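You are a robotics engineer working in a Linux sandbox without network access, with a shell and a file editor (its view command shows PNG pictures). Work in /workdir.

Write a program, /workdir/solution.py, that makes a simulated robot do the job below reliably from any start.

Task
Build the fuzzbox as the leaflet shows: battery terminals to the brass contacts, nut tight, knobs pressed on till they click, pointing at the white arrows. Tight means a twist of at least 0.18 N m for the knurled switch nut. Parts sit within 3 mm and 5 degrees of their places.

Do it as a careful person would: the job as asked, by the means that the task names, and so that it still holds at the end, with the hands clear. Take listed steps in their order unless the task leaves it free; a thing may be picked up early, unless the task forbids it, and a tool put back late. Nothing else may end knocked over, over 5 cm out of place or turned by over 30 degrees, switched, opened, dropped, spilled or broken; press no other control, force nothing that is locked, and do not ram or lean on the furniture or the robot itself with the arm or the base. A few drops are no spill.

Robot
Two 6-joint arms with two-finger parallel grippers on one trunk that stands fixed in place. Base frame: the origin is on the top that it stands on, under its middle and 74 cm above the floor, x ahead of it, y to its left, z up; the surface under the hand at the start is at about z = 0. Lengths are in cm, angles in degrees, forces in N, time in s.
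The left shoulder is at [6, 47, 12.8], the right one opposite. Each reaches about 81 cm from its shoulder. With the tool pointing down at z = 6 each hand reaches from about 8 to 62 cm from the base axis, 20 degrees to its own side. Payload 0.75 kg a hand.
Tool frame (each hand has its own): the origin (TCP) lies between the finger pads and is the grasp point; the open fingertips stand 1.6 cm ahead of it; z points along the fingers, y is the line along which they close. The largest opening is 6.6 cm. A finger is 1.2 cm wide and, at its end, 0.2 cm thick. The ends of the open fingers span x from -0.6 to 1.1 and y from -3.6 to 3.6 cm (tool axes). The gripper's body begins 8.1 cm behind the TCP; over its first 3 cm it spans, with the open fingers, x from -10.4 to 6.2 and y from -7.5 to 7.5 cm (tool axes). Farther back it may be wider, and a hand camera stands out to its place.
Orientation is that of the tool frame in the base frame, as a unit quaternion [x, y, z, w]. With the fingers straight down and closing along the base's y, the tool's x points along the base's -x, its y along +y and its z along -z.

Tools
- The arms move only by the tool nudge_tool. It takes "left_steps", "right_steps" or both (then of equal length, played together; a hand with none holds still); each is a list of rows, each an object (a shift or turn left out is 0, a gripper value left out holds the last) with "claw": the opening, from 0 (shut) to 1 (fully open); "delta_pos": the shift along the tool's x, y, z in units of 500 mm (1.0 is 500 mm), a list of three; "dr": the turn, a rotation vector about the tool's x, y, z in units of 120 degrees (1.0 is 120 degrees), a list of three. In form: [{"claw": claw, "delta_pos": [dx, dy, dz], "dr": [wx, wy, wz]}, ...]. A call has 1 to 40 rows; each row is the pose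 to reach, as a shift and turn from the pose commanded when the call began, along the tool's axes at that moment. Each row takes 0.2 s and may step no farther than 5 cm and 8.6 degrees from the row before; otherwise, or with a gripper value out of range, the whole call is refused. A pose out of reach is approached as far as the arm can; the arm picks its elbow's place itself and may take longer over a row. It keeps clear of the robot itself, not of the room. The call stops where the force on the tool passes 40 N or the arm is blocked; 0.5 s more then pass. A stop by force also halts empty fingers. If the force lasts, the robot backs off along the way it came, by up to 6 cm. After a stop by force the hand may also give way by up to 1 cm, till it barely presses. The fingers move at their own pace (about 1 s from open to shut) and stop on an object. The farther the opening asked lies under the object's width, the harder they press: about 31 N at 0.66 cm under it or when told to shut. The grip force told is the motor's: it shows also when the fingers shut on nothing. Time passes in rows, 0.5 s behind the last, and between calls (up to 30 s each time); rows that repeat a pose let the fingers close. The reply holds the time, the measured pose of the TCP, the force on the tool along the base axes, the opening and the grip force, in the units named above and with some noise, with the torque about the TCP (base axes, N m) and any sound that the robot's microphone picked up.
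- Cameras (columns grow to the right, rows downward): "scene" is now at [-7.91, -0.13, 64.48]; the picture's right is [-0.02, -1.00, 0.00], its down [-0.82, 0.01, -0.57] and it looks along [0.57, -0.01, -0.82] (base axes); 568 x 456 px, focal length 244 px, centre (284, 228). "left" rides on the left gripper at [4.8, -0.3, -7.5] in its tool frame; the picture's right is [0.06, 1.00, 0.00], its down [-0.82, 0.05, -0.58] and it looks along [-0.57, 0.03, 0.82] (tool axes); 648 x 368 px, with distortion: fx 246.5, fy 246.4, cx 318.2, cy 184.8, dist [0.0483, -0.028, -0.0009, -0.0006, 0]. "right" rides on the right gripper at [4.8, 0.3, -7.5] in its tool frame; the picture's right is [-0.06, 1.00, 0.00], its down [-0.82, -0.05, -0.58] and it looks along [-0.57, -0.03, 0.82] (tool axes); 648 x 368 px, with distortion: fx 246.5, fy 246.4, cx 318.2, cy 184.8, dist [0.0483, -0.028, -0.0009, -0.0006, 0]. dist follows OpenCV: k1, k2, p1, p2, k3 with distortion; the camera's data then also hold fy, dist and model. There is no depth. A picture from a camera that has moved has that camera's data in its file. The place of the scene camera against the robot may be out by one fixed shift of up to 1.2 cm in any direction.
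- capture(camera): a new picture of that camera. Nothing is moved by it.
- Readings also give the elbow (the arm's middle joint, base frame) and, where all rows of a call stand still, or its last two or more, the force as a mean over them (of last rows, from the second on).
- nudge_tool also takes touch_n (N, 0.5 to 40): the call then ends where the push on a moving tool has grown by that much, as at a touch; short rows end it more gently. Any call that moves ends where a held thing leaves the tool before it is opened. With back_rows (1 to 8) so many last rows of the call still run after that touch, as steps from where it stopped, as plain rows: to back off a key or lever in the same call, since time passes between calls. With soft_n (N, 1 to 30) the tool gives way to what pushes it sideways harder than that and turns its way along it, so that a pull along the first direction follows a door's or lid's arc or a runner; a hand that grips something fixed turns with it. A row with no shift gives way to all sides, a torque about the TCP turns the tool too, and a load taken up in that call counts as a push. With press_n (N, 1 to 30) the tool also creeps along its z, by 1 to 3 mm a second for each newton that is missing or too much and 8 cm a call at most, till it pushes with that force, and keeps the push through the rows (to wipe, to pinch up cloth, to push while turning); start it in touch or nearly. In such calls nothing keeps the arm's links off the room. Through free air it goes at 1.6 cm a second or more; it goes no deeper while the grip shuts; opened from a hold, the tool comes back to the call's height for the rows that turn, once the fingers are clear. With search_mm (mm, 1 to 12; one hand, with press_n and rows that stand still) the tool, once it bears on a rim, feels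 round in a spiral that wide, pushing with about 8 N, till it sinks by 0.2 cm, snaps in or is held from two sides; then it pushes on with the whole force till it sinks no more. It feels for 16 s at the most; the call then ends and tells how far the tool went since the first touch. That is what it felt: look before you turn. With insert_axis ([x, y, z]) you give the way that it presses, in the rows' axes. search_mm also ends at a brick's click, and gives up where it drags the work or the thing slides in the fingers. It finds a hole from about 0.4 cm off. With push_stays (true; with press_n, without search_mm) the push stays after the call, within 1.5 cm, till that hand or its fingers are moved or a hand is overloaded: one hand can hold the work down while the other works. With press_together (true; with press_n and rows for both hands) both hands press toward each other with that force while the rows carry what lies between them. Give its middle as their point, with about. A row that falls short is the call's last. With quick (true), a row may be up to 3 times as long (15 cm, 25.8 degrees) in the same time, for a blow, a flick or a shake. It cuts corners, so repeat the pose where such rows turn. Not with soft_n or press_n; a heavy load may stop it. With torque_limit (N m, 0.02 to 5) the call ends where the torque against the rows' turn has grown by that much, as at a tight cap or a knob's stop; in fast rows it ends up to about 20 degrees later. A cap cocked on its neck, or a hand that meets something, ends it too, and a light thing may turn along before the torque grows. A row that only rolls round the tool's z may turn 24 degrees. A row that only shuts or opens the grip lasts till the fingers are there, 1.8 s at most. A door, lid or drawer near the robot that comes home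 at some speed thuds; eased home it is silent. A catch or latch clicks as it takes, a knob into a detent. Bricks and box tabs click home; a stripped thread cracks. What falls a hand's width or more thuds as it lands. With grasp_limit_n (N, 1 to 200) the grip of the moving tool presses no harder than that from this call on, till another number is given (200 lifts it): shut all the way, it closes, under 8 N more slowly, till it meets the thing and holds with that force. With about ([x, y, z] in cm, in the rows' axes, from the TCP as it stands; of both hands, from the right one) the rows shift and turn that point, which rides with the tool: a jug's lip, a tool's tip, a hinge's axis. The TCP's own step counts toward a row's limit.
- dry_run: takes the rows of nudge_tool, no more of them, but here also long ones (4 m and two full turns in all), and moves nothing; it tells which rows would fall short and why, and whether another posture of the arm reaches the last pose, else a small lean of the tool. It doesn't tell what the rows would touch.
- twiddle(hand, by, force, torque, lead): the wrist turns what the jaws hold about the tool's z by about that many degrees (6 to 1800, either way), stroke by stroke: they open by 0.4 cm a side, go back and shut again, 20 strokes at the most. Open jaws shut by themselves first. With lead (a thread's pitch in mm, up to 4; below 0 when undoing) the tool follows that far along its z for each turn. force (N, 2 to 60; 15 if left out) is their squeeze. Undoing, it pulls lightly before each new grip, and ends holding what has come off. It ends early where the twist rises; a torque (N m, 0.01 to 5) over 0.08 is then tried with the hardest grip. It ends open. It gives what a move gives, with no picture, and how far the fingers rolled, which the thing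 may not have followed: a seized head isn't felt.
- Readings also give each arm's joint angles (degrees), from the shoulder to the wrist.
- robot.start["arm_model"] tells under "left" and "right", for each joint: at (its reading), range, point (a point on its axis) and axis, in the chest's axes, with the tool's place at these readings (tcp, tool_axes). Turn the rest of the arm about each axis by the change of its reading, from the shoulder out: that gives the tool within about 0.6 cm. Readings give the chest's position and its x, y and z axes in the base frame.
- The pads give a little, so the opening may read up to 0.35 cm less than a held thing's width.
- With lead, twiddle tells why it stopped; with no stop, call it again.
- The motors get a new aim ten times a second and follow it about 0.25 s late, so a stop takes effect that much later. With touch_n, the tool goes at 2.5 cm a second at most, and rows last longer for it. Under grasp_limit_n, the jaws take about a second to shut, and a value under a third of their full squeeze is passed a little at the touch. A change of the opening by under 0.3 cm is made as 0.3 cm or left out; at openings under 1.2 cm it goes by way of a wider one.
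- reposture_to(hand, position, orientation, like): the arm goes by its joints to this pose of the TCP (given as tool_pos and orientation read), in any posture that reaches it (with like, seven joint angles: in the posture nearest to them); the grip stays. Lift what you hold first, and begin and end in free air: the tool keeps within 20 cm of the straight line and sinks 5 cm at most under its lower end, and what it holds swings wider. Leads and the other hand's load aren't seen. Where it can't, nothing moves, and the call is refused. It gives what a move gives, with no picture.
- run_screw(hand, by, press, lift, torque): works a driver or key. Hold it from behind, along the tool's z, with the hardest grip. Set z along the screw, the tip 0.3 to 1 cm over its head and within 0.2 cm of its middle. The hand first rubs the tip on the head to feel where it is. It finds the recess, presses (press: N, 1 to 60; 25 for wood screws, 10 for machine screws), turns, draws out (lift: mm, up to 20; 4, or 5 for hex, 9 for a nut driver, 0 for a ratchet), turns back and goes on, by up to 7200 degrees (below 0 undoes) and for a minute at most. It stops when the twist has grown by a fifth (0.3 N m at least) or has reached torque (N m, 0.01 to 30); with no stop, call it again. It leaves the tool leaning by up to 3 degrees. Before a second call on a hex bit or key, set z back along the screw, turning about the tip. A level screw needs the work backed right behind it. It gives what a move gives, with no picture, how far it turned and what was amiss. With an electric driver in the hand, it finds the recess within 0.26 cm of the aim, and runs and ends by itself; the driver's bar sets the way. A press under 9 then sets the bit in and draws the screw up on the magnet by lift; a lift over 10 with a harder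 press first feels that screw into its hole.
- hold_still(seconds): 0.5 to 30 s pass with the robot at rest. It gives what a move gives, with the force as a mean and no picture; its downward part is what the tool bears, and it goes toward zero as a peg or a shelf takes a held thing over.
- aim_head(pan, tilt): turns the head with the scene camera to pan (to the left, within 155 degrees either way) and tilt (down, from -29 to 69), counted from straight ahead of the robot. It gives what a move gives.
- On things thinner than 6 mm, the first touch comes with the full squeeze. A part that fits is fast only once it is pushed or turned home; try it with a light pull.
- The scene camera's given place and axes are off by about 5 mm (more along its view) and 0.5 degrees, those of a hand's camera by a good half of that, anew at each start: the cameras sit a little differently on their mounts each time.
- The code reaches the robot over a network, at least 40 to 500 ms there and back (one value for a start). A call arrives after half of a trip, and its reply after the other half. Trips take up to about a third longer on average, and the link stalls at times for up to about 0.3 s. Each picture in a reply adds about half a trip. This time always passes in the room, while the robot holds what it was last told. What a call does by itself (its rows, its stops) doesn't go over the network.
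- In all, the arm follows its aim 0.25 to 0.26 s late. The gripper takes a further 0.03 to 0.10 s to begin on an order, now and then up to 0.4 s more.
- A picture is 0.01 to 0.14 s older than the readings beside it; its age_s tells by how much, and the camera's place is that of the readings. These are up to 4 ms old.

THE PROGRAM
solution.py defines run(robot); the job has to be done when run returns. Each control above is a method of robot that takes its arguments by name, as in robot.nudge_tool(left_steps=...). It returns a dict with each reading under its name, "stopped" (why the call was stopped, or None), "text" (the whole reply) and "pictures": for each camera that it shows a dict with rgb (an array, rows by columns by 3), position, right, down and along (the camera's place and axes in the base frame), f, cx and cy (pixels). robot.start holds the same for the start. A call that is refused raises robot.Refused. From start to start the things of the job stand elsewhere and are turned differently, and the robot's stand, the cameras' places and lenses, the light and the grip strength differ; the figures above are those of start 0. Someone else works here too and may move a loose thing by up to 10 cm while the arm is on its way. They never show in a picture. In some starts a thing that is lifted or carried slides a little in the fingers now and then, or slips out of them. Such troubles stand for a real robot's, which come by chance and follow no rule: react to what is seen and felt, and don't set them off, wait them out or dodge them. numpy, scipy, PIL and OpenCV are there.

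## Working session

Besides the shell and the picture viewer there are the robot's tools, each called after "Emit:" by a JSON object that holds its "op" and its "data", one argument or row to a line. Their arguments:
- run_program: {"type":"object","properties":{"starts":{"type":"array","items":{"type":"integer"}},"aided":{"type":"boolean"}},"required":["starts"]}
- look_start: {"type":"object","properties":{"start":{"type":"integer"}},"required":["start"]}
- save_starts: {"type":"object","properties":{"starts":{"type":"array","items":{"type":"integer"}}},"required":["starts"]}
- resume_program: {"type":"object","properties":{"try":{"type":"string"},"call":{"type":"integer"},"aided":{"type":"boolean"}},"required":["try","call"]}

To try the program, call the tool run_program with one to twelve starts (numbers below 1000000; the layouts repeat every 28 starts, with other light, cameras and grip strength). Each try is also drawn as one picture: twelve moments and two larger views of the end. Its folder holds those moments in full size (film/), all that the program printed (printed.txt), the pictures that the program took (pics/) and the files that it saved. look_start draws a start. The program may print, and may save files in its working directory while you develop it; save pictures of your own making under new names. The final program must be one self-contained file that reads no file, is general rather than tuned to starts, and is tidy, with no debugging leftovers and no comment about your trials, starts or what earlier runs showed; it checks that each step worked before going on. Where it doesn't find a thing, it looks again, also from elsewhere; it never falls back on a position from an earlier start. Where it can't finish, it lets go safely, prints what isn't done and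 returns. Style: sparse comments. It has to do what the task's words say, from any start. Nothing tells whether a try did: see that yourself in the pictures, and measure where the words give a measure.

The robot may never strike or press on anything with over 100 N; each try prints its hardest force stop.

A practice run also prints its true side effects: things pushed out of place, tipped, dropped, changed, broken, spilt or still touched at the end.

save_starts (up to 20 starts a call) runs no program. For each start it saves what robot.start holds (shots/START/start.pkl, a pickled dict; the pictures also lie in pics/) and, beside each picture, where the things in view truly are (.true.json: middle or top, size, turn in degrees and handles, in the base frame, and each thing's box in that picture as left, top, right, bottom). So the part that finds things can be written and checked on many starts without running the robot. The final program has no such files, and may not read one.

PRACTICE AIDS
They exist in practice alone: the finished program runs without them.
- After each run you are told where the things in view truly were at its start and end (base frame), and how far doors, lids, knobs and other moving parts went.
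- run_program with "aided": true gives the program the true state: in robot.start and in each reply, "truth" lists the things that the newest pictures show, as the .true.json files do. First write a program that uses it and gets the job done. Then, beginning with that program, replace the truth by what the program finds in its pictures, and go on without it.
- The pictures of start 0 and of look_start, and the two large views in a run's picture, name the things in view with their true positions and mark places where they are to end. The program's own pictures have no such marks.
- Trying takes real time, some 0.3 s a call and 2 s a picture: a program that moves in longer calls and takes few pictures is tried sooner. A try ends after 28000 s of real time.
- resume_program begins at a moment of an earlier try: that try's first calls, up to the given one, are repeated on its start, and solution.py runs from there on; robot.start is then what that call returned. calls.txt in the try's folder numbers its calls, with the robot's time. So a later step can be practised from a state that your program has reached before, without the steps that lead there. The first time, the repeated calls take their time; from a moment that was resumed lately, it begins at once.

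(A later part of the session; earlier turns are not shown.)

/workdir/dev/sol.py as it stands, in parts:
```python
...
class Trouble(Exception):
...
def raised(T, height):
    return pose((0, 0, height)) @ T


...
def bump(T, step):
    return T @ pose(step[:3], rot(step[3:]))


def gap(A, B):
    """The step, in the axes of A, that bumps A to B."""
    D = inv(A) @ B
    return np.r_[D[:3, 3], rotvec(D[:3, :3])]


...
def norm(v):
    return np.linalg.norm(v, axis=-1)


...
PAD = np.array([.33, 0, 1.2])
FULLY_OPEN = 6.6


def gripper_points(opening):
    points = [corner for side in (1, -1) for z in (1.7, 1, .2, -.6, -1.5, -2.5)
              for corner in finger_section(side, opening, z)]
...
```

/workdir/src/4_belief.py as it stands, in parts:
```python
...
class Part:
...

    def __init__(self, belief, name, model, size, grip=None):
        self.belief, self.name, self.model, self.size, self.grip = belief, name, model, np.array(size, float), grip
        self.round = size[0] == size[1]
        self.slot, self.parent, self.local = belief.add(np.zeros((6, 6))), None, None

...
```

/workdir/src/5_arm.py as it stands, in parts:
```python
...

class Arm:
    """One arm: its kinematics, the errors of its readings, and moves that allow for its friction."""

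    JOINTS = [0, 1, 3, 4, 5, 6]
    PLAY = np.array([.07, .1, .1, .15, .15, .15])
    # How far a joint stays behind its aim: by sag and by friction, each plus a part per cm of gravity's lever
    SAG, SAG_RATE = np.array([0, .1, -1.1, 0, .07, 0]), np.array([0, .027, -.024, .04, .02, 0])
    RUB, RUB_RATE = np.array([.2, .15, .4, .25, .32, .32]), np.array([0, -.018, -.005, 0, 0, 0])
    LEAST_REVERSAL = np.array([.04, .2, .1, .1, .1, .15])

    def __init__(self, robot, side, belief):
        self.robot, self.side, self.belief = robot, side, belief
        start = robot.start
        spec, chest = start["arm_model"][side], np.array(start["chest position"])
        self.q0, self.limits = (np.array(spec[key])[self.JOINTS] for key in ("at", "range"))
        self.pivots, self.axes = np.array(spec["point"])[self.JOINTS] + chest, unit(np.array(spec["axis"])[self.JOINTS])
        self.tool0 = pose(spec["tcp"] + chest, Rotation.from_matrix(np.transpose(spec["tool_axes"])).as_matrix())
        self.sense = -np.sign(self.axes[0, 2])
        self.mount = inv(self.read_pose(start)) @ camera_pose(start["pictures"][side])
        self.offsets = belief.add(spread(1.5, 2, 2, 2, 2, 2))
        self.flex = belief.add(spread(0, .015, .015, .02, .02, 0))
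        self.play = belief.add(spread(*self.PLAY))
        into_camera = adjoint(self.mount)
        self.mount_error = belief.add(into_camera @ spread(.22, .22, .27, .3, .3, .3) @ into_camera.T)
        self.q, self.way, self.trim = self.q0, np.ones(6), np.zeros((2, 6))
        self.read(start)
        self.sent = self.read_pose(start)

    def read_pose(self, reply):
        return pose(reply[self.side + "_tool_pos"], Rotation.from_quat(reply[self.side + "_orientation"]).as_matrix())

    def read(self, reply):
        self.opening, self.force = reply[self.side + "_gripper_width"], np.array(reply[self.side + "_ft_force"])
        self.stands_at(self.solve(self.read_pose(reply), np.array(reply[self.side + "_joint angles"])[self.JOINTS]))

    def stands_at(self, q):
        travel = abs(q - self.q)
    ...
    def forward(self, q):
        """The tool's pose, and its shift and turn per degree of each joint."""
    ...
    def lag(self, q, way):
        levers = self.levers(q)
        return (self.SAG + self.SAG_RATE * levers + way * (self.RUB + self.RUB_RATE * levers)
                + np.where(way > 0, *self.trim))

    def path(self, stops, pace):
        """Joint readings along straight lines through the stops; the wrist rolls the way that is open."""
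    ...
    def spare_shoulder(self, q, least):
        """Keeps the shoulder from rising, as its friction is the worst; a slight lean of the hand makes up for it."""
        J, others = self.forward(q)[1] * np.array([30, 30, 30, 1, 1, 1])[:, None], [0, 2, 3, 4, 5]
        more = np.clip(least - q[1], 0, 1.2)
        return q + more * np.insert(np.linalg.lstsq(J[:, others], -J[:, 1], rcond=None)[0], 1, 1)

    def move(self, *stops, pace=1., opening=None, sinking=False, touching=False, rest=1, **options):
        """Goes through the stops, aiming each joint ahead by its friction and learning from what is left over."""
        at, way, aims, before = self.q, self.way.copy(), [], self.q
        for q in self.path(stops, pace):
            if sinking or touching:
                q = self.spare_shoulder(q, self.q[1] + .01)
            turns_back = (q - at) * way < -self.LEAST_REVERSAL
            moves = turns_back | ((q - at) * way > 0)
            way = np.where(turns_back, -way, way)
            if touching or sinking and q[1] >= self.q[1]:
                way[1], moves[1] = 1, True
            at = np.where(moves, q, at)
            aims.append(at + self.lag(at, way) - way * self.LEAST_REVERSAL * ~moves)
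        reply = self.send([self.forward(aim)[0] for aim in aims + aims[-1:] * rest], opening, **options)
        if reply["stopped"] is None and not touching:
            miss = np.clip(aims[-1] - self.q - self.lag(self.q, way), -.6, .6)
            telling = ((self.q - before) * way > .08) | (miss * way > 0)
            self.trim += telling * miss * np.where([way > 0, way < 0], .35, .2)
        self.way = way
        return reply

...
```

View /workdir/tmp/a.png

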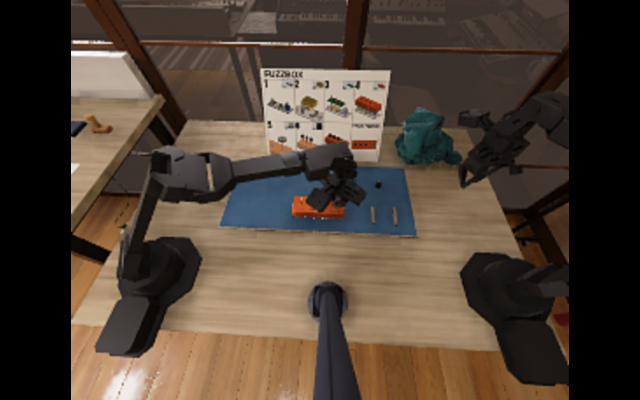

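```bash
cd /workdir && cp -r src src_old_ctx3 && python3 - <<'E'
import re
p='src/5_arm.py'; s=open(p).read()
i=s.index('    def move(self'); 
s=s[:i]+'''    def move(self, *stops, pace=1., opening=None, sinking=False, touching=False, rest=1):
        """Goes through the stops, aiming each joint ahead by its friction and learning from what is left over."""
        at, way, aims, before = self.q, self.way.copy(), [], self.q
        for q in self.path(stops, pace):
            if sinking or touching:
                q = self.spare_shoulder(q, self.q[1] + .01)
            turns_back = (q - at) * way < -self.LEAST_REVERSAL
            moves = turns_back | ((q - at) * way > 0)
            way = np.where(turns_back, -way, way)
            if touching or sinking and q[1] >= self.q[1]:
                way[1], moves[1] = 1, True
            at = np.where(moves, q, at)
            aims.append(at + self.lag(at, way) - way * self.LEAST_REVERSAL * ~moves)
        stopped = self.send([self.forward(aim)[0] for aim in aims + aims[-1:] * rest], opening)
        self.way = way
        if stopped:
            raise Trouble(stopped)
        if touching:
            return
        miss = aims[-1] - self.q - self.lag(self.q, way)
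        if self.adrift or abs(miss).max() > 4:
            return self.resync()
        telling = ((self.q - before) * way > .08) | (miss * way > 0)
        self.trim += telling * np.clip(miss, -.6, .6) * np.where([way > 0, way < 0], .35, .2)

    def reach(self, T, across=.15, along=.2, tries=3, **options):
        """Moves to T and mends what is left over."""
        for _ in range(tries):
            self.move(T, **options)
            miss = T[:3, 3] - self.T[:3, 3]
            if norm(miss[:2]) < across and abs(miss[2]) < along:
                break

    def press(self, T, force, give=.5):
        """Aims ever deeper below T, till the push reaches force, something clicks or the hand sinks too far."""
        self.clicked = False
        for depth in np.arange(.3, 4.6, .35):
            self.move(raised(T, -depth), touching=True, rest=2)
            if self.clicked or self.force[2] > force or self.T[2, 3] < T[2, 3] - give:
                break

    def settled(self):
        """The aim that puts every joint in the middle of its friction, where it stays put best."""
        return self.forward(self.q + (self.lag(self.q, 1) + self.lag(self.q, -1)) / 2)[0]

    def resync(self):
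        """Gives the arm, which must be free to move, a known aim again."""
        self.sent, self.adrift = self.settled(), False
        self.read(self.robot.reposture_to(hand=self.side, position=list(self.sent[:3, 3]),
                                          orientation=list(Rotation.from_matrix(self.sent[:3, :3]).as_quat()),
                                          like=list(np.insert(self.q, 2, 0))))

    def grip(self, opening):
        self.send([self.settled()] * (3 if opening else 6), opening)

    def roll(self, angle, step=20, **options):
        """Turns the wrist alone, clockwise from above; tells whether it was stopped."""
        turns = np.linspace(0, angle, int(np.ceil(abs(angle) / step)) + 1)[1:]
        self.way[5] = -self.sense * np.sign(angle)
        return self.command([np.r_[np.zeros(5), turn] for turn in turns], **options)

    def send(self, poses, opening=None):
        """Commands the poses in turn, in rows short enough for the robot; tells why it stopped, if it did."""
        rows, last = [], self.sent
        for T in poses:
            step = gap(last, T)
            count = int(max(norm(step[:3]) / 4.8, norm(step[3:]) / 8.3)) + 1
            rows += [bump(last, step * (i + 1) / count) for i in range(count)]
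            last = T
        for batch in np.array_split(rows, (len(rows) + 19) // 20):
            stopped = self.command([gap(self.sent, T) for T in batch], opening)
            if stopped:
                return stopped

    def command(self, steps, opening=None, **options):
        rows = [{"delta_pos": list(step[:3] / 50), "dr": list(step[3:] / 120)} for step in steps]
        if opening is not None:
            rows[0]["claw"] = float(np.clip(opening / FULLY_OPEN, 0, 1))
        reply = self.robot.nudge_tool(**{self.side + "_steps": rows}, **options)
        self.read(reply)
        self.sent = bump(self.sent, steps[-1])
        if reply["stopped"]:
            self.sent, self.adrift = self.read_pose(reply), True
        return reply["stopped"]
'''
s=s.replace('''class Arm:
    """One''','''FULLY_OPEN = 6.6


class Arm:
    """One''')
s=s.replace('''        self.read(start)
        self.sent = self.read_pose(start)
''','''        self.sent, self.adrift, self.clicked = self.read_pose(start), False, False
        self.read(start)
''')
s=s.replace('''np.array(reply[self.side + "_ft_force"])
''','''np.array(reply[self.side + "_ft_force"])
        self.twist = reply[self.side + "_wrist_torque"][2]
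        self.clicked |= any(sound in str(reply.get("heard")) for sound in ("snap", "click"))
''')
open(p,'w').write(s)

p='src/4_belief.py'; s=open(p).read()
s=s.replace('''    def __init__(self, belief, name, model, size, grip=None):
        self.belief, self.name, self.model, self.size, self.grip = belief, name, model, np.array(size, float), grip
        self.round = size[0] == size[1]
''','''    def __init__(self, belief, name, model, size, grip=None, seat=None, entry=0.):
        """grip: where the pads take it; seat: its place on the base; entry: how far above that it can first catch."""
        self.belief, self.name, self.model, self.size = belief, name, model, np.array(size, float)
        self.grip, self.seat, self.entry = grip, seat, entry
        self.round, self.long = size[0] == size[1], size[0] > 10
''')
open(p,'w').write(s)
E
grep -n "twist\|torque" runs/019_start4/printed.txt | cut -c1-330 | head -12; grep -n "^\[" runs/019_start4/printed.txt | cut -c1-120| head -20; sed -n 1,5p runs/017_start4/printed.txt | cut -c1-300
```

```text
1:roll 150 lag [-0.08 -0.92  0.23  0.3   0.03 -0.54] clock: 279.6 | left_tool_pos: [27.02, -2.59, 7.01] | left_ft_force: [2.4, -6.9, 5.1] | left_wrist_torque: [0.22, -0.06, 0.03] | left_gripper_width: 2.7 | left_gripper_force: 24.0 | left_joint angles: [67.4, 39.4, 0.0, 60.7, -0.9, 78.0, 2.5]
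13:roll 100 lag [-0. -0.  0.  0. -0.  0.] clock: 302.7 | left_tool_pos: [26.76, -2.65, 6.66] | left_ft_force: [0.0, 1.4, -0.4] | left_wrist_torque: [-0.11, -0.06, -0.1] | left_gripper_width: 2.7 | left_gripper_force: 24.4 | left_joint angles: [67.6, 40.5, 0.0, 59.3, -0.8, 79.5, -90.2] | stopped in row 39 (left hand): the torque 
26:roll 100 lag [ 0.  0. -0. -0.  0.  0.] clock: 329.2 | left_tool_pos: [26.53, -2.88, 6.63] | left_ft_force: [-0.3, -2.3, -2.3] | left_wrist_torque: [0.07, -0.07, -0.1] | left_gripper_width: 2.68 | left_gripper_force: 24.0 | left_joint angles: [67.9, 40.2, 0.0, 60.0, -0.7, 78.4, -51.0] | stopped in row 23 (left hand): the torqu
39:roll 100 lag [-0.  0. -0.  0.  0. -0.] clock: 348.3 | left_tool_pos: [26.75, -3.06, 6.61] | left_ft_force: [-0.5, 2.6, 1.2] | left_wrist_torque: [-0.11, 0.03, -0.07] | left_gripper_width: 2.61 | left_gripper_force: 23.7 | left_joint angles: [67.9, 41.2, 0.0, 58.1, -1.1, 79.7, 1.5] | stopped in row 3 (left hand): the torque gr
52:roll 100 lag [ 0.54 -1.15 -0.47  0.57 -0.15 -1.66] clock: 379.1 | left_tool_pos: [27.38, -2.61, 6.63] | left_ft_force: [0.8, 4.4, -0.4] | left_wrist_torque: [-0.07, -0.08, 0.31] | left_gripper_width: 2.59 | left_gripper_force: 24.0 | left_joint angles: [67.2, 40.9, 0.0, 58.7, -1.4, 79.6, -96.1]
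65:roll 100 lag [-0.  0. -0. -0.  0. -0.] clock: 400.5 | left_tool_pos: [27.34, -2.65, 6.75] | left_ft_force: [0.7, -0.1, -0.3] | left_wrist_torque: [0.01, 0.04, -0.15] | left_gripper_width: 2.5 | left_gripper_force: 23.7 | left_joint angles: [67.2, 40.3, 0.0, 59.5, -1.3, 78.7, -4.8] | stopped in row 4 (left hand): the torque gr
78:roll 100 lag [ 0.  0. -0.  0.  0. -0.] clock: 428.3 | left_tool_pos: [27.69, -2.56, 6.84] | left_ft_force: [-0.1, -1.0, 4.5] | left_wrist_torque: [-0.14, 0.02, -0.35] | left_gripper_width: 2.4 | left_gripper_force: 23.9 | left_joint angles: [67.0, 40.4, 0.0, 59.2, -1.6, 78.8, -78.4] | stopped in row 35 (left hand): the torque
91:roll 100 lag [ 0.59 -1.35 -0.19  0.58 -0.13 -1.5 ] clock: 460.1 | left_tool_pos: [27.6, -2.99, 6.7] | left_ft_force: [2.9, 1.3, 0.1] | left_wrist_torque: [0.11, 0.0, 0.25] | left_gripper_width: 2.66 | left_gripper_force: 23.7 | left_joint angles: [67.2, 41.4, 0.0, 57.7, -1.6, 79.4, -96.4]
8:[166] t=283.2 left to [26.4  -2.1   8.11] yaw -67 err [0.08 0.03 0.08] [-0.2  -0.05  0.06] f [-3.3  9.3 -1.8] w 4.0 
9:[168] t=285.4 left to [26.4  -2.1   7.11] yaw -67 err [-0.06  0.1  -0.3 ] [ 0.58  0.54 -0.11] f [ 1.4 -2.6 16. ] w 4.0
10:[169] t=286.5 left to [26.4  -2.1   7.11] yaw -67 err [-0.09  0.08 -0.28] [ 0.98  0.29 -0.02] f [-3.3  8.5  3.2] w 3.
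11:[170] t=287.7 left to [26.4  -2.1   7.11] yaw -67 err [-0.08  0.08 -0.28] [ 1.04  0.39 -0.02] f [-3.2  9.6  2. ] w 3.
14:[-0.07, -0.07, -0.01, 0.0]
21:[181] t=314.4 left to [26.15 -2.23  8.11] yaw -68 err [-0.03 -0.12  0.52] [-0.75 -0.44  0.51] f [ 3.7 -8.9  0.1] w 4.
22:[183] t=316.5 left to [26.15 -2.23  7.11] yaw -68 err [-0.31  0.05 -0.27] [ 0.24  0.27 -0.39] f [ 1.2 -2.6 10.6] w 3.
23:[184] t=317.7 left to [26.15 -2.23  7.11] yaw -68 err [-0.28  0.06 -0.26] [ 0.24  0.27 -0.23] f [-4.3  8.7  1.3] w 4.
24:[185] t=318.9 left to [26.15 -2.23  7.11] yaw -68 err [-0.22  0.03 -0.24] [ 0.24  0.27 -0.23] f [-4.8  8.7  0.9] w 4.
27:[-0.07, -0.05, -0.01, -0.03]
34:[196] t=339.4 left to [25.96 -2.37  8.11] yaw -68 err [ 0.28 -0.16  0.79] [-0.64 -0.49  0.65] f [ 1.2 -4.5 -1.8] w 3.
35:[198] t=341.6 left to [25.96 -2.37  7.11] yaw -68 err [-0.15 -0.08 -0.25] [ 0.14  0.07 -0.14] f [ 2.7 -2.9 11.3] w 3.
36:[199] t=342.7 left to [25.96 -2.37  7.11] yaw -68 err [-0.13 -0.09 -0.23] [ 0.41  0.3  -0.4 ] f [-3.2  8.5  0.4] w 3.
37:[200] t=343.9 left to [25.96 -2.37  7.11] yaw -68 err [ 0.07 -0.03 -0.24] [ 0.88  0.41 -0.16] f [-3.2  9.4 -0.7] w 3.
40:[-0.01, 0.0, 0.0, -0.01]
47:[211] t=356.9 left to [26.07 -2.34  8.11] yaw -68 err [ 0.08 -0.1   0.32] [-0.72 -0.05  0.11] f [ 3.1 -6.8 -0.6] w 4.
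48:[213] t=359.1 left to [26.07 -2.34  7.11] yaw -68 err [-0.03  0.1  -0.24] [ 0.2  -0.12  0.15] f [ 1.  -1.3  2.1] w 4.
49:[214] t=360.3 left to [26.07 -2.34  7.11] yaw -68 err [ 0.04  0.08 -0.25] [0.44 0.27 0.04] f [-1.5  4.   0.1] w 4.0 
50:[215] t=361.4 left to [26.07 -2.34  7.11] yaw -68 err [ 0.05  0.05 -0.26] [0.82 0.44 0.03] f [-3.4 10.  -0.5] w 3.99 
53:[0.27, 0.21, 0.19, 0.16]
[[-175.  175.]
 [-104.   70.]
 [   2.  178.]
 [-175.  175.]
 [-105.  126.]
```

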